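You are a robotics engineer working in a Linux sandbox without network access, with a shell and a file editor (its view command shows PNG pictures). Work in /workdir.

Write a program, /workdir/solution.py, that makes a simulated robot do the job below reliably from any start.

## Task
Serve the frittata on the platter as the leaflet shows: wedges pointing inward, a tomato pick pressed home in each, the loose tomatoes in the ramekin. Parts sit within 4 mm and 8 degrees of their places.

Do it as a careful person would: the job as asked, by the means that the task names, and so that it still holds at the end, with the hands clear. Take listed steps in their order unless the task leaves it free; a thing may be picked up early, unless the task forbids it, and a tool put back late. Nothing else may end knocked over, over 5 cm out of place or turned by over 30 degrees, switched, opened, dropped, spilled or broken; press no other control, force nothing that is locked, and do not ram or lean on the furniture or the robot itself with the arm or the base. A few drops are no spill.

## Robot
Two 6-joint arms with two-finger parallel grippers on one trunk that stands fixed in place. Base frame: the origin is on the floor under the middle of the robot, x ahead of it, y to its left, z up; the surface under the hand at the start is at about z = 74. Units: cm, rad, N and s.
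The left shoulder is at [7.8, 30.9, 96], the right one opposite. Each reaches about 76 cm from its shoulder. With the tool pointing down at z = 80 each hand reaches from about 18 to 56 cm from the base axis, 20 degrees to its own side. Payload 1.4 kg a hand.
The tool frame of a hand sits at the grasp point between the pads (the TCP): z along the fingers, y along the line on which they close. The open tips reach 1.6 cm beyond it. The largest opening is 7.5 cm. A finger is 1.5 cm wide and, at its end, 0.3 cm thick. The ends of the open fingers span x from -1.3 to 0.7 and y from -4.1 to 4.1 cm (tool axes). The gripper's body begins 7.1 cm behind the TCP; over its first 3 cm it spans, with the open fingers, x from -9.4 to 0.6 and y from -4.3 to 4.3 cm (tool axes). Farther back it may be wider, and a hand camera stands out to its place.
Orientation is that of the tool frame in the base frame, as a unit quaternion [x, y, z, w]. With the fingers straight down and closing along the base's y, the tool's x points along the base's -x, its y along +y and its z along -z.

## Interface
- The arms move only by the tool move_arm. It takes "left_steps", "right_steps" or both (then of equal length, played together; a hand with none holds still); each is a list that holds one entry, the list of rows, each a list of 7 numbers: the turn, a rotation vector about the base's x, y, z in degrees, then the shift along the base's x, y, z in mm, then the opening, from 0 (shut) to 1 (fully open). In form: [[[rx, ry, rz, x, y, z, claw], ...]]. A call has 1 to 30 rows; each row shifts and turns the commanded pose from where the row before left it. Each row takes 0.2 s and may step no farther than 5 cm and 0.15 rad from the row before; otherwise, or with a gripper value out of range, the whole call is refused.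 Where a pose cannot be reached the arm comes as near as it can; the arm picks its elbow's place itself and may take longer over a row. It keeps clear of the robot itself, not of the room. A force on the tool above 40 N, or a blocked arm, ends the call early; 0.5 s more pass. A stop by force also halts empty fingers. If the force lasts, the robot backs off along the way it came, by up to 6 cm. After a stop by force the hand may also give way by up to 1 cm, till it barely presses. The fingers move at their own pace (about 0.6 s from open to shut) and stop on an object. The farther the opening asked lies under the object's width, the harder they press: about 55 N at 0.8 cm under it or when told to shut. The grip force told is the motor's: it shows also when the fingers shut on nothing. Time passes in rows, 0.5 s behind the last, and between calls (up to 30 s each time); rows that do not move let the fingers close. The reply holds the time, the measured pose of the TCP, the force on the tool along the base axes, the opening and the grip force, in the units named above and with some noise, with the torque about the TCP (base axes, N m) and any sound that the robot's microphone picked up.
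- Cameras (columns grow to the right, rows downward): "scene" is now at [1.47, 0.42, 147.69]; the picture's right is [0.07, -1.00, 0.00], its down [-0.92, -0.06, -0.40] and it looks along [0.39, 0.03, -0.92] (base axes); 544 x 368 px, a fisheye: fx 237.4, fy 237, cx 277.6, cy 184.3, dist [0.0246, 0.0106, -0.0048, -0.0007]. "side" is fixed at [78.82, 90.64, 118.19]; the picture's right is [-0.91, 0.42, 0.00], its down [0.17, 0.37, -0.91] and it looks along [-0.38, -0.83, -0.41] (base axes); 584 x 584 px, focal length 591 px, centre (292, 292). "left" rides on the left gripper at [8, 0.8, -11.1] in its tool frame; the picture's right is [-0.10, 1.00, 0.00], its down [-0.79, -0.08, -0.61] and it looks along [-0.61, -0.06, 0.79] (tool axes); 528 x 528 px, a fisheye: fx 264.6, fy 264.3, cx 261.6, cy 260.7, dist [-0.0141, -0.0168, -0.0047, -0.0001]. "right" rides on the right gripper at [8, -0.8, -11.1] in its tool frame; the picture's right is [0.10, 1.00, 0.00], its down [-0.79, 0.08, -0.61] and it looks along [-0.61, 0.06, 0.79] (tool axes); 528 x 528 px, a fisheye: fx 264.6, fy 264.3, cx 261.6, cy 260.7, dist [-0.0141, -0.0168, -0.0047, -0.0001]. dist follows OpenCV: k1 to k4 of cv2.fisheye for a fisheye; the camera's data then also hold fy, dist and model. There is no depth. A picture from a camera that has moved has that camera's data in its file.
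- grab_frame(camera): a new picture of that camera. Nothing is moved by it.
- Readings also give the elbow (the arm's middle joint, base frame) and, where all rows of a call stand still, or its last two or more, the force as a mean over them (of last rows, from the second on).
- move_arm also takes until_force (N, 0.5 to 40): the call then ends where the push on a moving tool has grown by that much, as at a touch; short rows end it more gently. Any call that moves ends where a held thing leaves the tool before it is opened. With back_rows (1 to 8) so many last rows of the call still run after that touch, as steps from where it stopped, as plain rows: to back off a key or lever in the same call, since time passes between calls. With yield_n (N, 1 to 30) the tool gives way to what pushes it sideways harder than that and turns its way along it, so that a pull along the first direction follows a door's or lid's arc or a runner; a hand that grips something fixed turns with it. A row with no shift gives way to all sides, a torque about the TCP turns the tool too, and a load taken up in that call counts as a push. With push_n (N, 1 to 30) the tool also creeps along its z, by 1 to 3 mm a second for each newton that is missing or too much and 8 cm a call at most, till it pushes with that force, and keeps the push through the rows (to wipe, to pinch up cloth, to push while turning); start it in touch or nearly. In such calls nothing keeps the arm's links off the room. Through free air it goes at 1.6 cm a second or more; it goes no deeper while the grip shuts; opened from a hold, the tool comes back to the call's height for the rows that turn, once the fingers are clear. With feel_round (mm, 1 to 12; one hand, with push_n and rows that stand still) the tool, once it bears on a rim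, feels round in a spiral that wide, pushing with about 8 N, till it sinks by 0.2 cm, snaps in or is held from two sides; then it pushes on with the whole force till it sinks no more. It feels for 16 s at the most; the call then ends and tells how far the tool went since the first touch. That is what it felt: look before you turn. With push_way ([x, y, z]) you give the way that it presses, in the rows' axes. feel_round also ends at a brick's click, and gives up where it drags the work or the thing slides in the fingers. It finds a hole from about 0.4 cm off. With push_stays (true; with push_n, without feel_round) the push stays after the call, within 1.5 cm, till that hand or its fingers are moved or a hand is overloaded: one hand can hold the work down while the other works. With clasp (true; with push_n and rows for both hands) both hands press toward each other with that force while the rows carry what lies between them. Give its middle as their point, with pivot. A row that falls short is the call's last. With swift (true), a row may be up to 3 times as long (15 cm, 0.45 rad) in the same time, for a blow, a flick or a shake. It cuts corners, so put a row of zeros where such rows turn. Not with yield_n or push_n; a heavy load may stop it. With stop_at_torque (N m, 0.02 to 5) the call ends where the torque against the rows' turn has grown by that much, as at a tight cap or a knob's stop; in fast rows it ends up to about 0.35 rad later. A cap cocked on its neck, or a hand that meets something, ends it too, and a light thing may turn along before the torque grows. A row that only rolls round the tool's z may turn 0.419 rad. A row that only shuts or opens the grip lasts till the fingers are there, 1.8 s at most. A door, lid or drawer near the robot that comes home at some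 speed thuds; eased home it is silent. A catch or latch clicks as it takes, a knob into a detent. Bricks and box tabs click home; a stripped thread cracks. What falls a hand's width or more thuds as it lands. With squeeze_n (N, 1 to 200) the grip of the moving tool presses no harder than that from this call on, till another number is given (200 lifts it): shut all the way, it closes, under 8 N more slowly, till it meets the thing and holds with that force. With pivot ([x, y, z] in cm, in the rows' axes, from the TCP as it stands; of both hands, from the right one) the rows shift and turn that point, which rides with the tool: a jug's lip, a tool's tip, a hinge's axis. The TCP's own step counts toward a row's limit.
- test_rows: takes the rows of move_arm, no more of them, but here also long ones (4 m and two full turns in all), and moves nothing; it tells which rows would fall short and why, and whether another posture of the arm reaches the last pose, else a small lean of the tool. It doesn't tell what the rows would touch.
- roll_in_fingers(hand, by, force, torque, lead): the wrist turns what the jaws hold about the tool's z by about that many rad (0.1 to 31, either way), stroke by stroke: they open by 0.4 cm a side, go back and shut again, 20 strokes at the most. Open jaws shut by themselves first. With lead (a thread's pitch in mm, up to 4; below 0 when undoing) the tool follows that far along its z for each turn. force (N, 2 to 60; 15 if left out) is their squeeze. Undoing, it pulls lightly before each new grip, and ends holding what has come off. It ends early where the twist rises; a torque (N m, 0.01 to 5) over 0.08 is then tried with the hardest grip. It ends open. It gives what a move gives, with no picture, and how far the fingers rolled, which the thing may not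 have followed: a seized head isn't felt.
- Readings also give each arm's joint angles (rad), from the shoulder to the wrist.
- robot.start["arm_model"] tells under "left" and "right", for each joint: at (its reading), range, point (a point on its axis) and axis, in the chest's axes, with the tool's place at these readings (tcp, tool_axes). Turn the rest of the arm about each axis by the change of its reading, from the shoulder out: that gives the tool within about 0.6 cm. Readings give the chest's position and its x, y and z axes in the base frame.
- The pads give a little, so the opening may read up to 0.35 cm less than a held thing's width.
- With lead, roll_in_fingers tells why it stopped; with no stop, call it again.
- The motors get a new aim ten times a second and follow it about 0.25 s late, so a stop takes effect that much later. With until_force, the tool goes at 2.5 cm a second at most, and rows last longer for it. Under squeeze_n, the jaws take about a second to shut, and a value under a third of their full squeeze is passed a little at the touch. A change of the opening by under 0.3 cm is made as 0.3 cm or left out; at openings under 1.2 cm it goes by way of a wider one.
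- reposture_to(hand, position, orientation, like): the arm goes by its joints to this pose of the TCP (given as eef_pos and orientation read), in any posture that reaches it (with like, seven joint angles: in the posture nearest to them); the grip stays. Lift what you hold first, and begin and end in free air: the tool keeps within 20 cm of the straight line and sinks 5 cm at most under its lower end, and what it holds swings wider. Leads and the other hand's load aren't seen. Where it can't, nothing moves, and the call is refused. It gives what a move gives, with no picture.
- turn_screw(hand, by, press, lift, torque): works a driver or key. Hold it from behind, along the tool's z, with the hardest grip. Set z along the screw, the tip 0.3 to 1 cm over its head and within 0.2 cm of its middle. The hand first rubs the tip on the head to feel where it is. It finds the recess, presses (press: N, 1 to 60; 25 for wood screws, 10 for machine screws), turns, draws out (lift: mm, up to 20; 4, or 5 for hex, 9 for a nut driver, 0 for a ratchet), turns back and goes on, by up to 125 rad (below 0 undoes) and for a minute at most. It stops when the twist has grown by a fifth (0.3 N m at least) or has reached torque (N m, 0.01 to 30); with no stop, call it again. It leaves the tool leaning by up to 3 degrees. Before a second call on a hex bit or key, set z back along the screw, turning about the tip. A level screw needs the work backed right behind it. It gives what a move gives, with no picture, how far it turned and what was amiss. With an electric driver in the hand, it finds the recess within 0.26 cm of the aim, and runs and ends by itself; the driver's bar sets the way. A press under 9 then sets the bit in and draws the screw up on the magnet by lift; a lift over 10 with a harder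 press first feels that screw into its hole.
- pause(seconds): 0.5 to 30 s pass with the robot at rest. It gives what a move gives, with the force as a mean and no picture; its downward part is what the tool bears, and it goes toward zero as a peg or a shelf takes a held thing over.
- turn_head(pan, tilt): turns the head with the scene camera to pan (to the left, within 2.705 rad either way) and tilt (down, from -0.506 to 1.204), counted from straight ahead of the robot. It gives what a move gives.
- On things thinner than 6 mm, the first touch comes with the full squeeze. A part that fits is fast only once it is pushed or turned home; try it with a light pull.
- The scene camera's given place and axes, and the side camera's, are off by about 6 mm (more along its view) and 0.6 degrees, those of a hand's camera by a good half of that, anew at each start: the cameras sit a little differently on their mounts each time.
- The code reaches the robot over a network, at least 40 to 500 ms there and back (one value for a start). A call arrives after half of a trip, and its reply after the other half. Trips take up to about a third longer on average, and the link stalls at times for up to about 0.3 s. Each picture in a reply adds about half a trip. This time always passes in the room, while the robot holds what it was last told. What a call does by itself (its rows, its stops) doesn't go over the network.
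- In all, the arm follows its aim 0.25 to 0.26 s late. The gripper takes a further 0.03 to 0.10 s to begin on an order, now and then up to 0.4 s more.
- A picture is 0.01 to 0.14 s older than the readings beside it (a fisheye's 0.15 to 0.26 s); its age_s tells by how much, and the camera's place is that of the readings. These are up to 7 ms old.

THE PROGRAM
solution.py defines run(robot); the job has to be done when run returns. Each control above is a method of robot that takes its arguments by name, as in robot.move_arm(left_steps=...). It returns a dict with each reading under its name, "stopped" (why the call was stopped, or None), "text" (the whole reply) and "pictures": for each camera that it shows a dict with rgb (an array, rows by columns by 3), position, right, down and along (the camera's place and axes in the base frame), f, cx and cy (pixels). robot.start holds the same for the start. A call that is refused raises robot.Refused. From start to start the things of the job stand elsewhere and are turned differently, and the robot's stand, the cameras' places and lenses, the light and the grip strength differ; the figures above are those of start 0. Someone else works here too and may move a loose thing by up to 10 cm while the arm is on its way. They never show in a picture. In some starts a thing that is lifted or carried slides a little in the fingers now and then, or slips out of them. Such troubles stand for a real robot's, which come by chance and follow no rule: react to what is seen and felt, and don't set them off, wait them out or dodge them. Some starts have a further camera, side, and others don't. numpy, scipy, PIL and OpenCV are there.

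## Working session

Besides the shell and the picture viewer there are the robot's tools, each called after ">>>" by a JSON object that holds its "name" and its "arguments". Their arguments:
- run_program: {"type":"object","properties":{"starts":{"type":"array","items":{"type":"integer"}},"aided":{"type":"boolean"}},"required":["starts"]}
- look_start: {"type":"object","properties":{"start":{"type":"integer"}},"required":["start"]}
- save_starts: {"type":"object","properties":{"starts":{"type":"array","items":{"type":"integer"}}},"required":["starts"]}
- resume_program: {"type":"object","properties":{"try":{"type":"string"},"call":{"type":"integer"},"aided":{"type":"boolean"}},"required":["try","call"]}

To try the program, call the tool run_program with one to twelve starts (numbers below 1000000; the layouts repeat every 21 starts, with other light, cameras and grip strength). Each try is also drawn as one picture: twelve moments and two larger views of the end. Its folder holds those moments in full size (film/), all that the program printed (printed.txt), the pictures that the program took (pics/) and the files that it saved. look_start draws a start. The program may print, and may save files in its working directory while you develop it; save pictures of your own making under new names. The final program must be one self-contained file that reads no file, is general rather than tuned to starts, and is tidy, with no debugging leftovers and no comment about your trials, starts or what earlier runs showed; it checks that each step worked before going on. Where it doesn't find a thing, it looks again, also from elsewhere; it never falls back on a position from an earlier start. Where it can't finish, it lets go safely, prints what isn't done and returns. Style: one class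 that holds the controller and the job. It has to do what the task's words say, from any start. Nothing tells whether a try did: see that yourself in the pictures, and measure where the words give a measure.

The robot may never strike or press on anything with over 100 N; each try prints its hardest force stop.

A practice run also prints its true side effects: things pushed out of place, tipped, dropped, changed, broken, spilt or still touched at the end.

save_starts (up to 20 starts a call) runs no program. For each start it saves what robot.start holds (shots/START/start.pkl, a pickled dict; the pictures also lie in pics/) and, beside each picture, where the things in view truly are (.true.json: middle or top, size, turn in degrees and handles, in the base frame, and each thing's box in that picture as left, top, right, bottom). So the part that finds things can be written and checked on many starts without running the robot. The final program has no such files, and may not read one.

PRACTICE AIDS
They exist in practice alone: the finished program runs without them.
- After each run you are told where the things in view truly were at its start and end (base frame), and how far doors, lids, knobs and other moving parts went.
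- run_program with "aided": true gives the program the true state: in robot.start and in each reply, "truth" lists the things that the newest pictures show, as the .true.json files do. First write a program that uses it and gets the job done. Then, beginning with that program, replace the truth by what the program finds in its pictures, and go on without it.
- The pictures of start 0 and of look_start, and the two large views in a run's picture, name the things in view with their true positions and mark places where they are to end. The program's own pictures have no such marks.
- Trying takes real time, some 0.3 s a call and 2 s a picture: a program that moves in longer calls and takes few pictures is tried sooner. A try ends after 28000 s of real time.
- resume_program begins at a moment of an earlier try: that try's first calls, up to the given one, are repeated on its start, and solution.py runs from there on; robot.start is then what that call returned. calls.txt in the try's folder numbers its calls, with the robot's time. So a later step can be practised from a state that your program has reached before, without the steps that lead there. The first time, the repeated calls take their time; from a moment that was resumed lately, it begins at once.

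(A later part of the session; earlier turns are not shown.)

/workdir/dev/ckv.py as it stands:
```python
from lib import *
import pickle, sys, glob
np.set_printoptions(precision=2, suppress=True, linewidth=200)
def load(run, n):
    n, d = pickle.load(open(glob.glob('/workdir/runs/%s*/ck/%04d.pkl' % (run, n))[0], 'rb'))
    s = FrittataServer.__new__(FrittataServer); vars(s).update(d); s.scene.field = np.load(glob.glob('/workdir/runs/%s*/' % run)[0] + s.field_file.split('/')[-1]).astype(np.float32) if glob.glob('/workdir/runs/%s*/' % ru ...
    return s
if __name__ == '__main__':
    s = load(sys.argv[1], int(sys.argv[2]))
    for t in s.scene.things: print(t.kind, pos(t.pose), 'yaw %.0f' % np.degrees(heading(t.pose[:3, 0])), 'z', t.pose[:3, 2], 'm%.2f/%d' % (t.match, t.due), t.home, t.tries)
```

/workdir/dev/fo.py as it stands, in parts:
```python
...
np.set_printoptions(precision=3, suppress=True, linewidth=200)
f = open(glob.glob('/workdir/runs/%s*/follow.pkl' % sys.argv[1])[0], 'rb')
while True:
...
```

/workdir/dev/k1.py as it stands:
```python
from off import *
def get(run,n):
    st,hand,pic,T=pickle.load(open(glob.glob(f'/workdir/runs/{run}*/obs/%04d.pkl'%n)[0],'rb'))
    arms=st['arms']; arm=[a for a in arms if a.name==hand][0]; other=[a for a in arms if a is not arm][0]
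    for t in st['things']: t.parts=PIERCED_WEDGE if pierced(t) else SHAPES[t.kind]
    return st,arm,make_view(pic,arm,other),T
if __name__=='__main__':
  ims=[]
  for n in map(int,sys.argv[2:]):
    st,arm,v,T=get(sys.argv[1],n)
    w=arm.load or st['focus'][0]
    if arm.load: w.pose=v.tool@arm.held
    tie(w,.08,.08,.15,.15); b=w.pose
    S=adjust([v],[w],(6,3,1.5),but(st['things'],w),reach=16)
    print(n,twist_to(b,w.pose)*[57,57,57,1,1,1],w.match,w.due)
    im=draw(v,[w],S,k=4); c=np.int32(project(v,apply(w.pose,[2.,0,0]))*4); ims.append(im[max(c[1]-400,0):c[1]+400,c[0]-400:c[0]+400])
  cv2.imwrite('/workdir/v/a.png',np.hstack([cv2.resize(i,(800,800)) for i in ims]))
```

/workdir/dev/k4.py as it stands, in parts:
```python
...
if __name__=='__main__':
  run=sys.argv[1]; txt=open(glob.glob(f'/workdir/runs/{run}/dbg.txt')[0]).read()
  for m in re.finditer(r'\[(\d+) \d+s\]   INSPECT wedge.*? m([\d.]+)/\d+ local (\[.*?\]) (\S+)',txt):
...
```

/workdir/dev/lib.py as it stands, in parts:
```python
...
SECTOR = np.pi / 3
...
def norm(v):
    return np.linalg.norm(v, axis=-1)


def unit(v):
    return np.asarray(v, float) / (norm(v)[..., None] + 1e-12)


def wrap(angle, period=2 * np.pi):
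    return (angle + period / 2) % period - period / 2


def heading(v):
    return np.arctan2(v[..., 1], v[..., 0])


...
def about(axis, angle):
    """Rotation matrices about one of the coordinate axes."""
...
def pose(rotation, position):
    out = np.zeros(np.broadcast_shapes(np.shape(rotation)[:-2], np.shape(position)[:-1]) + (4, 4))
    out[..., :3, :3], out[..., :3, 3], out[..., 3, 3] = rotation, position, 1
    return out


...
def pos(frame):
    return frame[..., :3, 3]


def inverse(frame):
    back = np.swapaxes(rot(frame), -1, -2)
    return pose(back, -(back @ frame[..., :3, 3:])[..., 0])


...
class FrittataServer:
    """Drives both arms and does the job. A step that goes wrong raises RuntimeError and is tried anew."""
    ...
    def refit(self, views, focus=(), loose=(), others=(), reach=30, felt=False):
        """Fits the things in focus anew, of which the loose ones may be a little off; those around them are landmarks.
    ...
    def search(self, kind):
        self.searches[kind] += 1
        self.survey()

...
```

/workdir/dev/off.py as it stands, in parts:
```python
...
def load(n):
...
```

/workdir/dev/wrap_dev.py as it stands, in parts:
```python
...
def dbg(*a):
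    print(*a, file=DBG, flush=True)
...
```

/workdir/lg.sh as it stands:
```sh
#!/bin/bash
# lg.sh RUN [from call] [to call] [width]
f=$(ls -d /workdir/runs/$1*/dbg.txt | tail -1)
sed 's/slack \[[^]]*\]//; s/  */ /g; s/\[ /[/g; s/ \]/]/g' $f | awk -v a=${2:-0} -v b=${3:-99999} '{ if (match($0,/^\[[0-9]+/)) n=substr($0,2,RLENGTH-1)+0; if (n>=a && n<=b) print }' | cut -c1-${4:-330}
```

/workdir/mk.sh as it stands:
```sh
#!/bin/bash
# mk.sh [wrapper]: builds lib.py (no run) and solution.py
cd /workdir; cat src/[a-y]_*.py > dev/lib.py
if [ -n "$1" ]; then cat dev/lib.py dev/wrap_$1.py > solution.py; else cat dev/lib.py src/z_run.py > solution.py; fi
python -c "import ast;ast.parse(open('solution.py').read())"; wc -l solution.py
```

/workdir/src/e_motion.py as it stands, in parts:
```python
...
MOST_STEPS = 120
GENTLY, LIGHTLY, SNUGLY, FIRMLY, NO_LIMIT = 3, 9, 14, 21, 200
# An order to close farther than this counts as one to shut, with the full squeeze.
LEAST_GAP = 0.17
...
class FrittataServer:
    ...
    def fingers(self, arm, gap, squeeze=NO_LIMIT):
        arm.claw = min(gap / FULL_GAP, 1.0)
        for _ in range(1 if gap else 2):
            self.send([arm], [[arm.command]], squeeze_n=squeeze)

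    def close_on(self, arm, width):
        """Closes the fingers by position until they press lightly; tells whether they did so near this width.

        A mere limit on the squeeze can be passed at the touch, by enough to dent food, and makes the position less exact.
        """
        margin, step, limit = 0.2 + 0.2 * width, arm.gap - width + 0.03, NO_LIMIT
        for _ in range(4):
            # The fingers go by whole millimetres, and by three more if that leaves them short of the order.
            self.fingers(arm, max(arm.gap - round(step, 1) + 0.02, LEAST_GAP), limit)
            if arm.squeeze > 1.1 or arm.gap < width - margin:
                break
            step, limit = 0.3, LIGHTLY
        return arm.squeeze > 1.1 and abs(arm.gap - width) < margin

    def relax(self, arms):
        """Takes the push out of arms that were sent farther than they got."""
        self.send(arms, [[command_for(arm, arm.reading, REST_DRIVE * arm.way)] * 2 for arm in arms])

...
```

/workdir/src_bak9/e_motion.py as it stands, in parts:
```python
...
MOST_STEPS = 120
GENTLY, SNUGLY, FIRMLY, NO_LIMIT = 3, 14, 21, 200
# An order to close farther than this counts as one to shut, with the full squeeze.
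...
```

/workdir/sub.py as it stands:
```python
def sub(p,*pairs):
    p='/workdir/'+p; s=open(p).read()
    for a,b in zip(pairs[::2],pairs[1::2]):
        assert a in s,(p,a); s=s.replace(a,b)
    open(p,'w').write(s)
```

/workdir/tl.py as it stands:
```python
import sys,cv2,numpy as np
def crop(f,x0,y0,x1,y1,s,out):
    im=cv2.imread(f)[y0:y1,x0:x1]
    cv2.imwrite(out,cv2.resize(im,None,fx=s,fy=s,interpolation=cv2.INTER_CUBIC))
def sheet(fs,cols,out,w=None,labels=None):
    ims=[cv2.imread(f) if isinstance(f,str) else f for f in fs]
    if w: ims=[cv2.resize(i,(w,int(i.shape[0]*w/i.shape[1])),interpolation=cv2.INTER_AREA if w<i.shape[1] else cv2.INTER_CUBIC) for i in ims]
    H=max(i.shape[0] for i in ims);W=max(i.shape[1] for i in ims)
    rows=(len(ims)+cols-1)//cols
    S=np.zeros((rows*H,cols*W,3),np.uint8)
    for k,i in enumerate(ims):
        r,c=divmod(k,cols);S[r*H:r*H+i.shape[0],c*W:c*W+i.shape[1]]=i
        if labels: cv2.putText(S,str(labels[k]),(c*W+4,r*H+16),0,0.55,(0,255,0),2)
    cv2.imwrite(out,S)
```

```bash
cd /workdir; ./lg.sh 049_start10 198 222 260; ls runs/049_start10/ov | awk -F_ '$1>=200 && $1<=222'; cat ov.py
```

```text
[198 497s] fingers 3.02 (3.04, 0.0)
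[200 500s] obs r | ramekin [42.52 1.18 74.8] 110.3 d[0. 0. 0. 0. 0. 0.] m0.84/70 true [42.4, 1.5, 76.5] -77.0/0 | tomato [42.52 2.98 76.39] -9.3 d[0. -0. -0. 0. 0.05 0.] m1.00/36 true [42.4, 3.3, 76.4] 72.0/16
[200 500s] STEP 9 {'ramekin': 1, 'tomato': 0, 'wedge': 0, 'pick': 0} 0 real 610
[200 500s] TAKE right tomato [66.52 -16.81 75.17] gap 3.9 cost 0.1 ybt [10. 0. 38.] at [0. -0. -0.] 
[204 509s] INSPECT tomato d [-0. 0. 0. -0.07 -0.08 0.03] m1.00/72 local [24.02 -18.24 1.2] 30 platter [42.36 1.26 74.] 0.2 elev [63, 50]
[204 509s] STEP 10 {'ramekin': 1, 'tomato': 1, 'wedge': 0, 'pick': 0} 0 real 617
[204 509s] TAKE right tomato [66.45 -16.89 75.19] gap 3.9 cost 0.1 ybt [10. 0. 38.] at [-0. 0. -0.] I
[206 516s] obs r | tomato [66.45 -16.89 75.19] -0.0 d[0. 0. 0. 0. 0. 0.] m1.00/36 true [66.4, -16.5, 75.2] -63.0/0
[207 519s] settle r 1 [-0.02 0. -0.14]
[208 522s] settle r 1 [-0.02 -0.03 -0.11]
[209 524s] fingers 2.33 200 (2.39, 0.2)
[210 525s] fingers 2.11 9 (2.01, 2.8)
[211 525s] obs r | tomato [66.45 -16.89 75.19] -0.0 d[0. 0. 0. 0. 0. 0.] m0.58/24 true [66.4, -16.4, 75.1] -63.0/0
[212 528s] SET_DOWN
[212 528s] release [44.27 1.19 77.28] -9.6 gap 3.8 cost 1.2
[214 533s] obs r | ramekin [42.52 1.18 74.8] 110.3 d[0. 0. 0. 0. 0. 0.] m0.81/84 true [42.4, 1.5, 76.5] -77.0/0 | HELD [0.34 0.08 1.15] at [44.13 1.08 81.42] d[0. -0.01 0. 0.1 0.04 0.06] m0.77/22 b38 true [44.1, 1.4, 81.4] -73.0/8
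[214 533s] release [44.27 1.19 77.28] -9.6 gap 3.2 cost 0.7
[216 536s] obs r | ramekin [42.52 1.18 74.8] 110.3 d[0. 0. 0. 0. 0. 0.] m0.75/71 true [42.4, 1.5, 76.5] -77.0/0 | HELD [0.35 0.13 1.15] at [44.3 1.2 78.81] d[0. -0.01 0. 0.01 0.05 0.] m0.96/24 b38 true [44.3, 1.5, 78.8] -73.0/7
[217 539s] settle r 1 [-0.07 -0.04 -0.05]
[218 541s] settle r 0 [0.07 -0.02 -0.04]
[219 542s] fingers 3.21 (3.23, 0.1)
[221 545s] obs r | ramekin [42.52 1.18 74.8] 110.3 d[0. 0. 0. 0. 0. 0.] m0.81/84 true [42.4, 1.5, 76.5] -77.0/0 | tomato [44.24 1.16 76.39] -9.6 d[0. -0. -0. -0.03 -0.03 -0.] m0.91/33 true [44.2, 1.5, 76.3] -73.0/7
[221 545s] STEP 11 {'ramekin': 1, 'tomato': 1, 'wedge': 0, 'pick': 0} 0 real 645
[221 545s] TAKE right tomato [34.31 -29.05 75.18] gap 3.9 cost 0.0 ybt [-30. 0. 15.] at [-0. 0. -0.] 
0200_r.jpg
0204_i0.jpg
0204_i1.jpg
0206_r.jpg
0211_r.jpg
0214_r.jpg
0216_r.jpg
0221_r.jpg
import sys,glob,cv2
from tl import sheet
run=sorted(glob.glob('runs/%s*'%sys.argv[1]))[-1]; o=dict(x.split('=') for x in sys.argv[2:] if '=' in x); ns=[int(x) for x in sys.argv[2:] if '=' not in x]
fs=[f for n in ns for f in glob.glob(run+'/ov/%04d_*'%n)]; x0,y0,x1,y1=eval(o.get('c','(100,40,700,640)'))
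sheet([cv2.imread(f)[y0:y1,x0:x1] for f in fs],int(o.get('n',3)),'v/a.png',w=int(o.get('w',500)),labels=[f.split('/')[-1][:-4] for f in fs])
```

```bash
cd /workdir; python ov.py 049_start10 206 211 214 n=3 w=450 'c=(250,150,550,450)'
```

```text
(no output)
```

View /workdir/v/a.png

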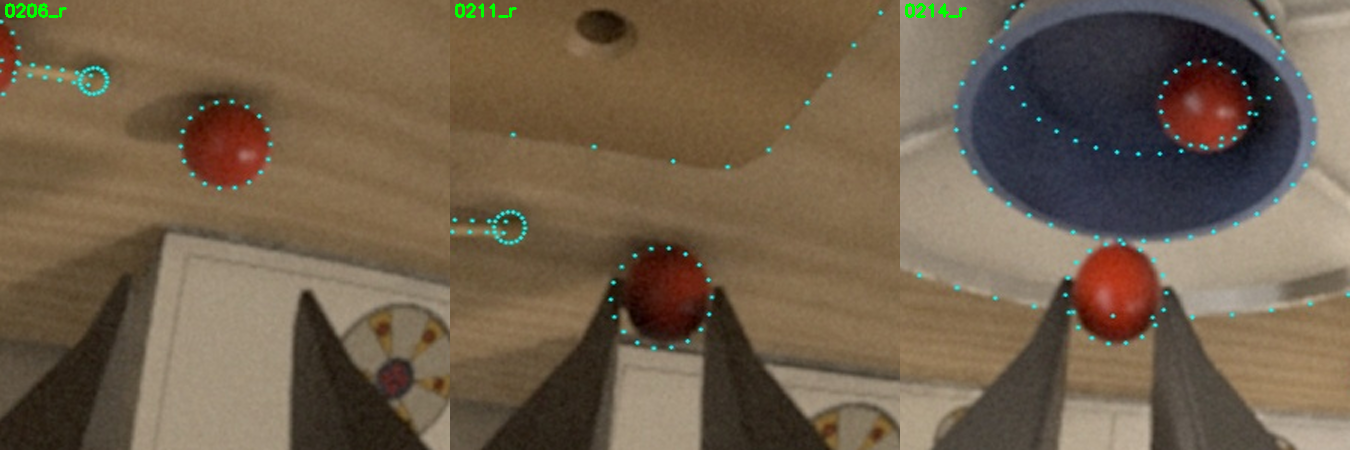

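```bash
cd /workdir; python - <<'E'
from sub import sub
s=open('src/e_motion.py').read()
a=s.index('    def close_on'); b=s.index('    def relax')
s=s[:a]+'''    def close_on(self, arm, width):
        """Closes the fingers by position until they press lightly; tells whether they did so near this width.

        A mere limit on the squeeze can be passed at the touch, by enough to dent food.
        """
        margin, aim = 0.2 + 0.2 * width, width - 0.03
        while True:
            # The fingers go by whole millimetres, and by three more if that leaves them short of the order.
            self.fingers(arm, max(arm.gap - round(arm.gap - aim, 1) + 0.02, LEAST_GAP))
            aim = min(aim, arm.gap) - max(0.04 * width, 0.09)
            if arm.squeeze > 1.1 or aim < width - margin:
                return arm.squeeze > 1.1 and abs(arm.gap - width) < margin
            # Their least step would squash a tomato, so they take a new run for the next millimetre.
            self.fingers(arm, arm.gap + 0.5)

'''+s[b:]
open('src/e_motion.py','w').write(s)
sub('src/e_motion.py','GENTLY, LIGHTLY, SNUGLY, FIRMLY, NO_LIMIT = 3, 9, 14, 21, 200','GENTLY, SNUGLY, FIRMLY, NO_LIMIT = 3, 14, 21, 200')
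E
./mk.sh dev; cat > dev/fin.py <<'E'
from off import *
import glob,re
for run in sys.argv[1:]:
  for d in sorted(glob.glob('/workdir/runs/%s*'%run)):
    n,st=pickle.load(open(sorted(glob.glob(d+'/ck/*.pkl'))[-1],'rb')); pl=st['platter']; out=[]
    tr=[l for l in open(d+'/dbg.txt') if 'TR end' in l]
    if not tr: continue
    T=eval(tr[0][tr[0].index('[(') :]); yaw=float(re.search(r'\] (-?[\d.]+) \[\(',tr[0])[1])
    for t in st['scene'].things:
        if t.kind=='wedge':
            L=inverse(pl.pose)@t.pose; k=int(np.floor(heading(pos(t.pose)-pos(pl.pose))/SECTOR))%6; a=(np.floor(heading(pos(L))/SECTOR)+.5)*SECTOR
            e=pos(L)@about(2,a)-[9.08,0,2.1]; u=[x for x in T if x[0]==k]
            out.append((k,'%d[%5.2f %5.2f|%4.1f %4.1f t%d]'%(k,e[0],e[1],*(u[0][1:3] if u else (9,9)),t.tries)))
    print(d[-11:],'yaw %.1f/%.0f'%(np.degrees(wrap(heading(pl.pose[:3,0]),SECTOR)),yaw+90),*[o for _,o in sorted(out)])
E
cd dev; python fin.py 049
```

```text
2453 solution.py
/049_start0 yaw 3.0/3 0[-0.04  0.05|-0.2  0.2 t3] 1[ 0.05 -0.25| 0.0 -0.1 t2] 2[-0.07 -0.11| 0.0 -0.1 t3] 3[-0.03  0.04| 0.0 -0.1 t1] 4[ 0.18  0.15| 0.1  0.0 t2] 5[ 0.08 -0.23|-0.1 -0.2 t1]
/049_start1 yaw 1.1/1 0[ 0.09  0.08| 0.0  0.2 t2] 1[ 0.06 -0.10| 0.1  0.0 t2] 2[-0.01  0.18| 0.1  0.1 t3] 3[ 0.00 -0.01| 0.1 -0.1 t2] 4[-0.14 -0.14|-0.2 -0.3 t2] 5[-0.01  0.02|-0.2  0.0 t1]
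049_start10 yaw 0.3/0 0[ 0.14 -0.07| 0.1  0.1 t1] 1[ 0.23 -0.15| 0.2  0.0 t4] 2[ 0.02 -0.12| 0.2 -0.1 t2] 3[-0.19 -0.06|-0.1 -0.1 t1] 4[ 0.18  0.08| 0.0  0.1 t4] 5[ 0.04 -0.04|-0.0  0.1 t1]
049_start13 yaw -3.0/-3 0[-0.20  0.01|-0.3  0.1 t2] 1[ 0.05  0.16| 0.0  0.2 t1] 2[-0.07  0.16|-0.1  0.1 t1] 3[-0.02  0.05|-0.0 -0.1 t1] 4[ 0.14 -0.05| 0.0 -0.1 t2] 5[-0.20 -0.08|-0.3  0.0 t1]
049_start15 yaw -2.7/-3 0[-0.11 -0.01|-0.2  0.1 t1] 1[-0.05  0.01|-0.1  0.1 t1] 2[ 0.07 -0.17| 0.2 -0.1 t3] 3[ 0.07  0.20| 0.1  0.2 t2] 4[ 0.17  0.02| 0.1 -0.0 t1] 5[ 0.02  0.01| 0.0  0.1 t1]
049_start17 yaw -0.5/-1 0[-0.17 -0.14|-0.3  0.0 t1] 1[-0.06  0.06|-0.1  0.3 t1] 2[-0.20 -0.04|-0.0  0.1 t1] 3[-0.35 -0.04|-0.2 -0.1 t4] 4[ 0.15  0.10| 0.1 -0.0 t2] 5[-0.03 -0.15|-0.1 -0.1 t5]
/049_start2 yaw 0.8/1 0[ 0.21  0.24| 0.2  0.3 t3] 1[ 0.15 -0.04| 0.1  0.0 t1] 2[-0.03 -0.10| 0.0 -0.1 t3] 3[-0.09 -0.03|-0.0 -0.1 t3] 4[-0.04  0.16| 0.0  0.0 t1] 5[-0.20  0.14|-0.2  0.1 t1]
```

```bash
cd /workdir; for n in 2 17; do echo == $n; ./lg.sh 049_start$n 0 9999 250 | awk '/TRUE_UP/{f=1} f{print} /INSPECT/{f=0}' | grep -v "fingers\|PARK" | cut -c1-200; done | head -120
```

```text
== 2
[494 1313s] TRUE_UP
[495 1313s] obs r | wedge [50.34 -3.23 76.1] 30.7 d[0.04 -0.01 0.4 -0.01 0.05 0.] m0.76/132 true [50.3, -3.1, 76.1] 31.0/0
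[497 1319s] settle r 2 [0.02 0.05 -0.18]
[498 1319s] obs r | wedge [50.63 -2.81 76.12] 30.7 d[0.01 -0.02 0.29 0.12 0.09 0.02] m0.68/133 true [50.6, -2.6, 76.1] 31.0/1
[504 1335s] INSPECT wedge d [-0.04 0.16 -0.42 -0.03 0.26 -0.05] m0.86/307 local [0.2 0.16 -0.02] -1 platter [42.74 -7.47 74.] 1.0 elev [77, 55]
[539 1434s] TRUE_UP
[540 1434s] obs r | wedge [42.72 1.52 76.1] 91.7 d[0.05 -0.02 0.3 0.11 0.05 0.01] m0.72/109 true [42.6, 1.6, 76.1] 92.0/1
[546 1450s] INSPECT wedge d [-0.03 0.05 -0.05 -0.01 0.27 -0.03] m0.70/302 local [0.16 -0.09 -0.02] 1 platter [42.79 -7.44 74.] 1.1 elev [87, 57]
[581 1547s] TRUE_UP
[582 1547s] obs r | wedge [50.53 -11.92 76.12] -29.0 d[0.07 0.01 -0.05 0.01 0.03 0.02] m0.75/135 true [50.6, -11.9, 76.1] -29.0/0
[584 1554s] settle r 2 [0.23 0.18 -0.15]
[585 1554s] obs r | wedge [50.56 -11.94 76.14] -29.1 d[0.01 -0.04 -0.25 0.06 0.08 0.02] m0.77/135 true [50.6, -11.9, 76.1] -29.0/0
[587 1561s] settle r 2 [0.23 0.17 -0.14]
[593 1576s] INSPECT wedge d [-0.05 0.05 -0.02 0.15 0.36 -0.04] m0.80/313 local [-0.14 0.15 -0.] -1 platter [42.78 -7.42 74.] 0.9 elev [73, 72]
[634 1694s] TRUE_UP
[635 1694s] obs r | wedge [35.02 -3.15 76.12] 151.9 d[0.02 0.01 0.46 0.1 0.09 0.02] m0.69/124 true [34.9, -3.1, 76.1] 151.0/0
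[637 1700s] settle r 2 [0. 0.12 -0.16]
[638 1700s] obs r | wedge [34.94 -2.99 76.14] 153.3 d[0.03 0.03 0.73 0.09 0.13 0.02] m0.67/123 true [34.7, -2.8, 76.1] 152.0/0
[644 1716s] INSPECT wedge d [-0.03 -0.17 -1.17 -0.22 0.36 -0.05] m0.82/305 local [0.32 -0.26 -0.01] 1 platter [42.79 -7.45 74.] 0.7 elev [85, 59]
[712 1903s] TRUE_UP
[713 1903s] obs r | wedge [42.76 -16.24 76.1] -88.1 d[0.02 -0.02 0.62 -0.04 0.05 -0.] m0.79/137 true [42.9, -16.4, 76.1] -88.0/0
[715 1910s] settle r 2 [0.05 -0.1 -0.14]
[716 1910s] obs r | wedge [42.86 -16.47 76.11] -88.7 d[-0.01 -0.02 0.08 -0.04 -0.05 0.01] m0.77/137 true [43.0, -16.7, 76.1] -89.0/0
[722 1923s] INSPECT wedge d [-0.02 0. -0.39 0.18 -0.04 -0.02] m0.84/297 local [-0.01 0.08 -0.01] 0 platter [42.85 -7.43 74.] 0.7 elev [86, 58]
[768 2051s] TRUE_UP
[769 2051s] obs r | wedge [35.18 -12.19 76.15] -149.6 d[0.09 0.02 -0.04 0.09 0.09 0.04] m0.71/137 true [35.1, -12.1, 76.1] -149.0/0
[771 2058s] settle r 2 [-0.06 0.11 -0.18]
[772 2058s] obs r | wedge [35.1 -12.19 76.15] -149.2 d[0. 0. 0. 0. 0. 0.] m0.57/137 true [35.1, -11.9, 76.1] -149.0/1
[778 2071s] INSPECT wedge d [-0.06 -0.18 0.46 -0.02 0.44 -0.07] m0.86/308 local [-0.25 -0.26 -0.02] 0 platter [42.79 -7.43 74.] 0.9 elev [85, 58]
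== 17
[585 1422s] TRUE_UP
[586 1422s] obs r | wedge [49.78 4.75 76.05] 28.5 d[-0.02 0.02 0.26 -0.08 -0. -0.04] m0.79/124 true [49.8, 5.0, 76.1] 29.0/0
[588 1428s] settle r 2 [0.12 -0.07 -0.2]
[589 1428s] obs r | wedge [49.97 4.98 76.05] 29.8 d[0.02 -0.07 0.18 -0.04 0.01 0.01] m0.80/127 true [50.0, 5.1, 76.2] 30.0/1
[596 1444s] INSPECT wedge d [0.1 0.11 -0.78 0.06 -0.19 0.03] m0.81/307 local [-0.15 -0.11 -0.02] -0 platter [42.18 0.52 74.] -0.7 elev [77, 56]
[631 1532s] TRUE_UP
[632 1532s] obs r | wedge [42.13 9.43 76.09] 89.5 d[0.01 0. 0.47 -0.01 0.03 -0.01] m0.77/100 true [42.0, 9.7, 76.1] 90.0/0
[634 1538s] settle r 2 [-0.01 -0.02 -0.19]
[635 1538s] obs r | wedge [42.24 9.65 76.11] 89.3 d[0.02 -0. 0.13 -0.07 0.03 0.01] m0.82/103 true [42.1, 9.8, 76.2] 89.0/1
[642 1554s] INSPECT wedge d [-0.01 0.08 -0.15 0.06 0.01 -0.01] m0.87/302 local [-0.01 0.05 -0.01] -0 platter [42.25 0.6 74.] -0.7 elev [76, 54]
[699 1696s] TRUE_UP
[700 1696s] obs r | wedge [49.81 -4.26 76.08] -31.3 d[0.05 0.01 -0.21 0.02 -0.01 -0.02] m0.69/132 true [49.8, -4.0, 76.1] -31.0/0
[702 1702s] settle r 2 [0.13 -0.03 -0.18]
[703 1702s] obs r | wedge [49.92 -4.05 76.08] -29.1 d[-0.01 -0.01 0.93 -0.02 -0.02 -0.] m0.73/131 true [49.9, -3.9, 76.1] -30.0/1
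[710 1718s] INSPECT wedge d [-0.01 0.05 -1.11 0.01 -0.04 0.01] m0.77/290 local [-0.09 -0.13 -0.01] 0 platter [42.23 0.58 74.] -0.5 elev [67, 57]
[745 1808s] TRUE_UP
[746 1808s] obs r | wedge [34.66 5.23 76.1] 150.2 d[0.01 0.04 0.48 -0.03 0.08 -0.] m0.77/122 true [34.6, 5.4, 76.1] 150.0/0
[748 1814s] settle r 2 [-0.16 -0.14 -0.14]
[749 1814s] obs r | wedge [34.52 5.33 76.06] 149.4 d[-0.06 -0.02 -0.33 -0.05 0.01 -0.04] m0.77/124 true [34.5, 5.4, 76.1] 149.0/0
[751 1820s] settle r 2 [-0.16 -0.23 -0.11]
[757 1832s] INSPECT wedge d [0.04 -0.01 -0.09 0.01 -0.18 0.03] m0.80/307 local [-0.07 -0.06 -0.01] 0 platter [42.29 0.58 74.] -0.7 elev [71, 57]
[809 1972s] TRUE_UP
[810 1972s] obs r | wedge [42.24 -8.63 76.1] -90.3 d[-0.04 0.02 -0.75 0.01 0.02 0.] m0.68/122 true [42.1, -8.4, 76.1] -90.0/0
[816 1985s] INSPECT wedge d [0.09 -0.06 0.03 -0. -0.01 -0.01] m0.77/306 local [0.15 0.03 -0.01] 0 platter [42.29 0.59 74.] -0.5 elev [85, 55]
[869 2118s] TRUE_UP
[870 2118s] obs r | wedge [34.64 -3.79 76.12] -151.4 d[0.01 0.04 -1.03 -0.1 0.01 0.01] m0.71/130 true [34.5, -3.4, 76.1] -151.0/0
[872 2124s] settle r 2 [-0.25 -0.27 -0.12]
[873 2124s] obs r | wedge [34.61 -3.6 76.1] -150.8 d[-0.01 -0.04 -0.26 -0.03 0.01 -0.02] m0.73/131 true [34.5, -3.3, 76.1] -150.0/0
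[875 2130s] settle r 2 [-0.34 -0.28 -0.1]
[881 2141s] INSPECT wedge d [0.02 -0.09 0.45 -0.14 -0. -0.01] m0.87/307 local [-0.31 -0.14 -0.01] 1 platter [42.29 0.58 74.] -0.5 elev [85, 56]
```

```bash
cd /workdir/dev; cat off.py | head -50; ls *.py | tr '\n' ' '; cat k6.py | head -40
```

```text
import sys,glob,pickle,json,time,copy; sys.path.insert(0,'/workdir'); sys.path.insert(0,'/workdir/dev')
from lib import *
from tl import sheet
np.set_printoptions(precision=2,suppress=True,linewidth=200)
def load(n):
    f=sorted(glob.glob(f'/workdir/runs/01[2-5]_start{n}/log.pkl'))[-1]; D=pickle.load(open(f,'rb'))
    arms=[read_arm(D['start'],h) for h in HANDS]; views=[]; truth=[]
    for d in D['log']:
        for a,st in zip(arms,d['arms']): vars(a).update({k:st[k] for k in('seat','reading','way','gap')})
        i=HANDS.index(d['hand']); views.append(make_view(d['pic'],arms[i],arms[1-i])); truth+=d.get('truth') or []
    for f in glob.glob(f'/workdir/shots/{n}/pics/*.true.json'): truth+=json.load(open(f))['things']
    T=[]
    for t in truth:
        if not any(norm(np.array(t['centre'])-u['centre'])<1 and t['name']==u['name'] for u in T): T.append(t)
    return D,arms,views,T
def gam(rgb): return (255*(np.clip(rgb[...,::-1],0,255)/255.)**.75).astype(np.uint8)
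def ortho(views,z=0,res=.15,med=True,box=(16,90,-64,70)):
    P=np.stack(np.meshgrid(np.arange(box[1],box[0],-res),np.arange(box[3],box[2],-res),[TABLE+z],indexing='ij'),-1)[:,:,0]; S=0;W=1e-9
    for v in views:
        px,seen=in_sight(v,P); d=P-pos(v.eye); w=(seen*(-d[...,2]/norm(d)**3*1e3)**2)[...,None]; S=S+w*sample(v.rgb,px); W=W+w
    return gam(S/W)
def draw(v,things=(),sight=(),k=2,mask=True):
    im=cv2.resize(gam(v.rgb),None,fx=k,fy=k,interpolation=cv2.INTER_CUBIC)
    if mask:
        m=cv2.resize((v.depth<1e3).astype(np.uint8),im.shape[1::-1],interpolation=0); im[cv2.morphologyEx(m,cv2.MORPH_GRADIENT,np.ones((2,2)))>0]=(255,0,255)
    for part,T in parts_of(things):
        P,_=outline(part,apply(inverse(T),pos(v.eye))); cv2.polylines(im,[np.int32((project(v,apply(T,P)).clip(-2000,2000)*k-.5)*16)],True,(255,255,0),1,cv2.LINE_AA,4)
    for *_,s in sight:
        if s.view is v:
            for g,st,e in zip(s.pixels,s.strength,misses(s)[0]): cv2.circle(im,tuple(np.int32((g*k-.5)*16)),20,(0,255,0) if st>.08 and abs(e)<1.2 else (0,0,255),-1,cv2.LINE_AA,4)
    return im

def topview(views,things,z=1.9,res=.12,box=(16,86,-60,56)):
    im=ortho(views,z,res,box=box)
    for t in things:
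        for part in SHAPES[t.kind]:
            P=apply(t.pose,part.points); uv=np.c_[(box[3]-P[:,1]),(box[1]-P[:,0])]/res; cv2.polylines(im,[cv2.convexHull(np.int32(uv*16))],True,(255,255,0) if t.pose[2,2]>.98 or t.kind!='wedge' else (0,0,255),1,cv2.LINE_AA,4)
        cv2.putText(im,'%.2f'%t.match,(int((box[3]-t.pose[1,3])/res)+8,int((box[1]-t.pose[0,3])/res)-8),0,.4,(255,0,0),1,cv2.LINE_AA)
    return im
a1.py b1.py b2.py base0.py c1.py c2.py c3.py c4.py c5.py c6.py c7.py ckv.py f1.py f2.py f3.py fg.py fin.py fls.py fo.py fo2.py g1.py g2.py g3.py g4.py g5.py geo.py h1.py k1.py k10.py k2.py k3.py k4.py k5.py k6.py k7.py k8.py k9.py kin.py lib.py lib_old.py m1.py m2.py mp.py o1.py o2.py o3.py o4.py o5.py o6.py off.py p1.py p10.py p11.py p12.py p2.py p3.py p4.py p5.py p6.py p7.py p8.py p9.py pr.py r1.py r2.py r3.py reg.py reg2.py reg3.py rnd.py s1.py s10.py s2.py s3.py s4.py s40.py s41.py s42.py s43.py s44.py s45.py s46.py s47.py s5.py s6.py s7.py s8.py s9.py sv.py sy2.py sym.py t1.py t15.py t15b.py t2.py t3.py t4.py t5.py t6.py t7.py t8.py t9.py truecam.py vis0.py vis1.py wrap_dev.py wrap_survey.py wt.py from k1 import *
from ckv import load
ims=[]
for n in map(int,sys.argv[2:]):
    st,arm,v,T=get(sys.argv[1],n)
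    s=FrittataServer.__new__(FrittataServer); s.arms=st['arms']; s.scene=Record(things=st['things']); s.platter=st['platter']; s.lost=[]
    w=st['focus'][0]; b=w.pose
    s.refit([v],[w],[w],[],12,True)
    print(n,twist_to(b,w.pose)*[57,57,57,1,1,1],w.match,w.due)
    S=[(0,0,trace(v,w,1.2))]
    im=draw(v,[w],S,k=4); c=np.int32(project(v,apply(w.pose,[1.,0,0]))*4); ims.append(im[max(c[1]-400,0):c[1]+400,c[0]-400:c[0]+400])
cv2.imwrite('/workdir/v/a.png',np.hstack([cv2.resize(i,(700,700)) for i in ims]))
```

```bash
cd /workdir/dev; cat k1.py | head -20; cat > k11.py <<'E'
from k1 import *
import re, lib
pin=lib.pin_depth
rows=[]
for d in sorted(glob.glob('/workdir/runs/049*')):
    L=open(d+'/dbg.txt').read().split('\n'); ns=[]; f=0
    for l in L:
        if 'TRUE_UP' in l: f=1
        elif 'INSPECT' in l: f=0
        elif f and ' obs ' in l: ns.append(int(l[1:].split()[0]))
    for n in ns:
        out=[]
        for variant in 0,1:
            lib.pin_depth=(pin,lambda t,v:t)[variant]
            st,arm,v,T=get(d.split('/')[-1],n)
            s=FrittataServer.__new__(FrittataServer); s.arms=st['arms']; s.scene=Record(things=st['things']); s.platter=st['platter']; s.lost=[]
            w=st['focus'][0]; s.refit([v],[w],[w],[],12,True)
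            P=[u for u in T if 'platter' in u['name']][0]; W=min([u for u in T if 'wedge' in u['name']],key=lambda u:norm(np.array(u['centre'])-pos(w.pose)))
            e=(pos(w.pose)-pos(s.platter.pose)-np.array(W['centre'])+P['centre'])[:2]; out+=list(e)
        sight=unit(pos(w.pose)-pos(v.eye)); rows.append(out)
        print(d[-7:],n,np.array(out),sight,'%.2f'%w.match,flush=True)
print(np.sqrt(np.mean(np.square(rows),0)))
E
python k11.py
```

```text
from off import *
def get(run,n):
    st,hand,pic,T=pickle.load(open(glob.glob(f'/workdir/runs/{run}*/obs/%04d.pkl'%n)[0],'rb'))
    arms=st['arms']; arm=[a for a in arms if a.name==hand][0]; other=[a for a in arms if a is not arm][0]
    for t in st['things']: t.parts=PIERCED_WEDGE if pierced(t) else SHAPES[t.kind]
    return st,arm,make_view(pic,arm,other),T
if __name__=='__main__':
  ims=[]
  for n in map(int,sys.argv[2:]):
    st,arm,v,T=get(sys.argv[1],n)
    w=arm.load or st['focus'][0]
    if arm.load: w.pose=v.tool@arm.held
    tie(w,.08,.08,.15,.15); b=w.pose
    S=adjust([v],[w],(6,3,1.5),but(st['things'],w),reach=16)
    print(n,twist_to(b,w.pose)*[57,57,57,1,1,1],w.match,w.due)
    im=draw(v,[w],S,k=4); c=np.int32(project(v,apply(w.pose,[2.,0,0]))*4); ims.append(im[max(c[1]-400,0):c[1]+400,c[0]-400:c[0]+400])
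  cv2.imwrite('/workdir/v/a.png',np.hstack([cv2.resize(i,(800,800)) for i in ims]))
_start0 567 [ 0.11  0.04  0.1  -0.12] [ 0.    0.9  -0.44] 0.74
_start0 570 [ 0.13  0.01  0.13 -0.14] [ 0.    0.9  -0.44] 0.74
_start0 613 [0.12 0.12 0.12 0.05] [-0.11  0.84 -0.53] 0.75
_start0 616 [0.07 0.2  0.08 0.06] [-0.11  0.84 -0.53] 0.76
_start0 661 [ 0.12  0.05  0.08 -0.21] [ 0.04  0.91 -0.41] 0.70
_start0 755 [ 0.09  0.03  0.1  -0.01] [-0.14  0.86 -0.49] 0.74
_start0 799 [ 0.09  0.05  0.04 -0.15] [-0.02  0.95 -0.3 ] 0.71
_start0 802 [0.08 0.25 0.06 0.41] [-0.02  0.95 -0.3 ] 0.66
_start0 880 [ 0.06 -0.06  0.05 -0.1 ] [-0.06  0.93 -0.36] 0.61
_start1 457 [ 0.06 -0.08  0.05  0.  ] [-0.09  0.92 -0.37] 0.71
_start1 514 [0.1 9.  0.1 9. ] [ 0.03 -0.9  -0.44] 0.87
_start1 557 [ 0.15 -0.21  0.12 -0.11] [-0.24  0.89 -0.4 ] 0.62
_start1 617 [ 0.11 -0.23 -0.01 -0.03] [-0.27  0.88 -0.39] 0.73
_start1 620 [0.14 0.   0.13 0.02] [-0.12  0.7  -0.71] 0.81
_start1 688 [-0.05 -0.29 -0.03 -0.21] [ 0.24  0.9  -0.37] 0.66
_start1 691 [  5.46 -14.34   5.46 -14.34] [-0.09  0.01 -1.  ] 1.00
_start1 775 [ -9.42 -14.17  -9.42 -14.17] [-0.    0.64 -0.77] 0.92
_start1 778 [ 0.12 -0.53  0.16 -0.34] [-0.12  0.89 -0.43] 0.59
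start10 507 [ 0.13 -0.17  0.14 -0.21] [-0.07  0.9  -0.43] 0.80
start10 510 [ 0.11 -0.15  0.12 -0.22] [-0.09  0.9  -0.44] 0.80
start10 557 [ 0.15 -0.21  0.12 -0.11] [-0.24  0.89 -0.4 ] 0.62
start10 560 [ 0.17 -0.14  0.12  0.03] [-0.23  0.89 -0.41] 0.60
start10 632 [-0.   -0.24 -0.   -0.31] [ 0.04  0.92 -0.4 ] 0.72
start10 682 [ 0.19 -0.06  0.19 -0.06] [-0.19  0.82 -0.54] 0.78
start10 723 [-0.06  0.01 -0.06  0.01] [ 0.83  0.05 -0.56] 0.73
start10 726 [ 0.04 -0.05  0.03 -0.05] [ 0.83  0.06 -0.56] 0.74
start10 810 [-0.   -0.08 -0.   -0.11] [-0.16  0.91 -0.39] 0.71
start10 813 [ 0.05 -0.05  0.04 -0.06] [-0.16  0.9  -0.4 ] 0.68
start13 438 [-0.04  0.14 -0.03 -0.01] [-0.03  0.84 -0.55] 0.77
start13 441 [ 0.01  0.14  0.   -0.05] [-0.03  0.84 -0.55] 0.78
start13 486 [ 0.   -0.03  0.01 -0.12] [-0.03  0.86 -0.51] 0.71
start13 527 [ 0.01 -0.09 -0.   -0.13] [ 0.22  0.9  -0.38] 0.77
start13 530 [ 0.02 -0.01  0.02 -0.02] [ 0.22  0.9  -0.38] 0.80
start13 591 [ 0.08 -0.07  0.11 -0.14] [-0.19  0.85 -0.5 ] 0.82
start13 594 [-0.03  0.06  0.06 -0.11] [-0.19  0.85 -0.5 ] 0.88
start13 658 [-0.02 -0.03 -0.02 -0.  ] [-0.05  0.89 -0.46] 0.80
start13 661 [ 0.04  0.01  0.06 -0.11] [-0.04  0.89 -0.46] 0.81
start13 729 [ 0.08 -0.14  0.08 -0.19] [-0.23  0.88 -0.42] 0.73
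start15 498 [ 0.04 -0.03  0.03 -0.16] [ 0.05  0.9  -0.44] 0.77
start15 541 [ 0.02  0.02  0.03 -0.06] [-0.14  0.86 -0.48] 0.72
start15 585 [ 0.02 -0.15  0.02 -0.15] [ 0.17  0.87 -0.46] 0.67
start15 588 [ 0.02 -0.04  0.01 -0.09] [ 0.17  0.87 -0.46] 0.68
start15 635 [-0.01 -0.02  0.01 -0.15] [-0.16  0.89 -0.42] 0.75
start15 638 [ 0.    0.07  0.03 -0.11] [-0.16  0.89 -0.43] 0.77
start15 706 [-0.11  0.03 -0.05  0.17] [ 0.11  0.9  -0.42] 0.72
start15 709 [-0.01  0.14 -0.02  0.08] [ 0.11  0.9  -0.42] 0.79
start15 760 [ 0.   -0.07  0.01 -0.15] [-0.16  0.85 -0.5 ] 0.68
start15 763 [-0.04  0.11 -0.   -0.02] [-0.17  0.85 -0.49] 0.71
start17 586 [ 0.07  0.12  0.06 -0.02] [ 0.05  0.86 -0.5 ] 0.79
start17 589 [0.05 0.25 0.05 0.07] [ 0.04  0.87 -0.49] 0.80
start17 632 [0.24 0.01 0.25 0.03] [-0.13  0.85 -0.5 ] 0.76
start17 635 [0.26 0.13 0.25 0.21] [-0.12  0.86 -0.5 ] 0.80
start17 700 [0.08 0.01 0.08 0.01] [ 0.09  0.86 -0.49] 0.69
start17 703 [0.09 0.12 0.08 0.06] [ 0.08  0.87 -0.49] 0.73
start17 746 [0.13 0.05 0.12 0.06] [-0.21  0.79 -0.57] 0.75
start17 749 [0.08 0.16 0.14 0.03] [-0.21  0.79 -0.57] 0.77
start17 810 [ 0.15 -0.01  0.14  0.16] [-0.05  0.92 -0.4 ] 0.78
start17 870 [ 0.16 -0.18  0.14 -0.07] [-0.09  0.88 -0.46] 0.73
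start17 873 [ 0.12 -0.09  0.12 -0.11] [-0.1   0.88 -0.46] 0.73
_start2 495 [ 0.1  -0.21  0.1  -0.14] [-0.02  0.87 -0.49] 0.77
_start2 498 [ 0.09 -0.29  0.08 -0.17] [-0.    0.87 -0.49] 0.71
_start2 540 [ 0.18 -0.21  0.16 -0.13] [-0.16  0.85 -0.51] 0.71
_start2 582 [-0.05 -0.18 -0.03 -0.08] [ 0.1   0.85 -0.52] 0.76
_start2 585 [-0.03 -0.19  0.02 -0.02] [ 0.1   0.85 -0.52] 0.80
_start2 635 [ 0.14 -0.23  0.06 -0.09] [-0.22  0.87 -0.45] 0.70
_start2 638 [ 0.26 -0.37  0.12 -0.13] [-0.23  0.86 -0.45] 0.71
_start2 713 [-0.14 -0.01 -0.11 -0.02] [ 0.88 -0.22 -0.42] 0.81
_start2 716 [-0.13  0.06 -0.07  0.05] [ 0.88 -0.23 -0.42] 0.78
_start2 769 [ 0.03 -0.26  0.01 -0.03] [-0.01  0.88 -0.48] 0.73
_start2 772 [-0.05 -0.45 -0.03  0.01] [-0.02  0.87 -0.49] 0.74
[1.31 2.64 1.3  2.64]
```

```bash
cd /workdir/dev; sed -i "s#runs/{run}\*/obs#runs/{run}/obs#" k1.py; cat > k12.py <<'E'
from k1 import *
import re, lib
pin=lib.pin_depth
rows=[]
def est(run,n,felt,fit=True):
    st,arm,v,T=get(run,n)
    s=FrittataServer.__new__(FrittataServer); s.arms=st['arms']; s.scene=Record(things=st['things']); s.platter=st['platter']; s.lost=[]
    w=st['focus'][0]
    if arm.load: arm.load.pose=v.tool@arm.held
    if fit: s.refit([v],[w],[w],[arm.load] if arm.load else [],12,felt)
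    P=[u for u in T if 'platter' in u['name']][0]; W=min([u for u in T if 'wedge' in u['name']],key=lambda u:norm(np.array(u['centre'])-pos(w.pose)))
    return (pos(w.pose)-pos(s.platter.pose)-np.array(W['centre'])+P['centre'])[:2]
for d in sorted(glob.glob('/workdir/runs/049*')):
    run=d.split('/')[-1]; L=open(d+'/dbg.txt').read().split('\n'); ns=[]
    for i,l in enumerate(L):
        if 'PIERCE' in l: ns=[]
        elif ' obs ' in l: ns.append(int(l[1:].split()[0]))
        elif 'TRUE_UP' in l:
            n=int(L[i+1][1:].split()[0]) if ' obs ' in L[i+1] else None
            if not n: continue
            lib.pin_depth=lambda t,v:t
            r=[*est(run,ns[0],False,False),*est(run,ns[0],False),*est(run,ns[-1],False),*est(run,n,True)]; rows.append(r); print(run[-7:],n,len(ns),np.array(r),flush=True)
R=np.array(rows); print('rms',np.sqrt(np.mean(R**2,0))); print('mean',R.mean(0)); c=R[:,6:]-R[:,4:6]+R[:,:2]; print('comp',np.sqrt(np.mean(c**2,0)),'diff',np.sqrt(np.mean((R[:,6:]-R[:,4:6])**2,0)))
E
python k12.py
```

```text
_start0 567 2 [-0.01  0.04  0.09 -0.04  0.09 -0.03  0.1  -0.12]
_start0 613 2 [ 0.15 -0.03  0.15 -0.03  0.16 -0.03  0.12  0.05]
_start0 661 2 [ 0.06  0.02  0.07 -0.07  0.05 -0.13  0.08 -0.21]
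_start0 755 2 [ 0.09  0.04  0.1   0.11  0.11  0.13  0.1  -0.01]
_start0 799 2 [ 0.03 -0.02  0.03 -0.14  0.04 -0.01  0.04 -0.15]
_start0 880 2 [ 0.04 -0.    0.06  0.07  0.08 -0.05  0.05 -0.1 ]
_start1 457 2 [ 0.   -0.05  0.09 -0.07  0.09 -0.09  0.05  0.  ]
_start1 514 4 [ 0.13 -0.13  0.03  0.06  0.13 -0.06  0.12 -0.05]
_start1 557 2 [ 0.05 -0.03  0.08 -0.07  0.05 -0.05  0.13 -0.12]
_start1 617 5 [ 0.04 -0.04  0.05  0.03  0.02  0.02 -0.01 -0.03]
_start1 688 2 [-0.03 -0.01 -0.   -0.16  0.01 -0.08 -0.03 -0.21]
_start1 775 2 [ 0.12 -0.1   0.11  0.02  0.13 -0.06  0.14 -0.21]
start10 507 2 [ 0.03 -0.1   0.02 -0.12  0.04 -0.18  0.14 -0.21]
start10 557 3 [ 0.13 -0.11  0.1  -0.08  0.13 -0.13  0.12 -0.11]
start10 632 2 [ 0.05 -0.06  0.01 -0.07  0.01 -0.13 -0.   -0.31]
start10 682 3 [ 0.07 -0.01  0.1   0.03  0.17  0.03  0.19 -0.06]
start10 723 2 [ 0.1  -0.1   0.06 -0.05  0.04 -0.06 -0.06  0.01]
start10 810 3 [ 0.08 -0.03  0.09  0.03 -0.   -0.06 -0.   -0.11]
start13 438 2 [-0.03  0.1  -0.01 -0.04 -0.01 -0.02 -0.03 -0.01]
start13 486 2 [ 0.07 -0.09  0.09 -0.04  0.07 -0.09  0.01 -0.12]
start13 527 2 [ 0.01 -0.09  0.03 -0.11 -0.01 -0.14 -0.   -0.13]
start13 591 2 [-0.02 -0.09 -0.02 -0.12 -0.04 -0.1   0.11 -0.14]
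start13 658 2 [ 0.16 -0.09  0.08 -0.04  0.06 -0.16 -0.02 -0.  ]
start13 729 2 [ 0.05 -0.02  0.04 -0.03  0.09 -0.03  0.08 -0.19]
start15 498 2 [-0.07  0.05 -0.03 -0.07 -0.04 -0.09  0.03 -0.16]
start15 541 2 [ 0.08 -0.09  0.08 -0.03  0.06 -0.04  0.03 -0.06]
start15 585 2 [ 0.05 -0.02  0.01 -0.04  0.02 -0.1   0.02 -0.15]
start15 635 2 [ 0.02 -0.08 -0.1   0.03 -0.08 -0.01  0.01 -0.15]
start15 706 2 [-0.02 -0.03 -0.03 -0.09 -0.08 -0.15 -0.05  0.17]
start15 760 2 [ 0.09 -0.07  0.09 -0.04  0.09 -0.03  0.01 -0.15]
start17 586 2 [-0.01  0.05  0.11 -0.02  0.1   0.01  0.06 -0.02]
start17 632 2 [ 0.14 -0.02  0.13  0.02  0.15  0.01  0.25  0.03]
start17 700 2 [0.05 0.09 0.06 0.06 0.05 0.03 0.08 0.01]
start17 746 2 [ 0.06 -0.05  0.07 -0.    0.04  0.03  0.12  0.06]
start17 810 2 [ 0.04  0.07 -0.01  0.01 -0.01 -0.05  0.14  0.16]
start17 870 2 [ 0.11  0.01  0.16  0.02  0.16  0.01  0.14 -0.07]
_start2 495 2 [ 0.05 -0.02  0.05 -0.14  0.05 -0.16  0.1  -0.14]
_start2 540 2 [ 0.11 -0.01  0.07 -0.02  0.09 -0.06  0.16 -0.13]
_start2 582 2 [ 0.04  0.   -0.    0.02 -0.   -0.01 -0.03 -0.08]
_start2 635 3 [ 0.08  0.08  0.12 -0.    0.07 -0.06  0.06 -0.09]
_start2 713 3 [ 0.07 -0.03  0.    0.   -0.12  0.04 -0.11 -0.02]
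_start2 769 3 [ 0.07  0.05  0.04  0.09  0.    0.02  0.01 -0.03]
rms [0.08 0.06 0.08 0.07 0.08 0.08 0.09 0.13]
mean [ 0.06 -0.02  0.05 -0.03  0.05 -0.05  0.06 -0.08]
comp [0.09 0.12] diff [0.06 0.1 ]
```

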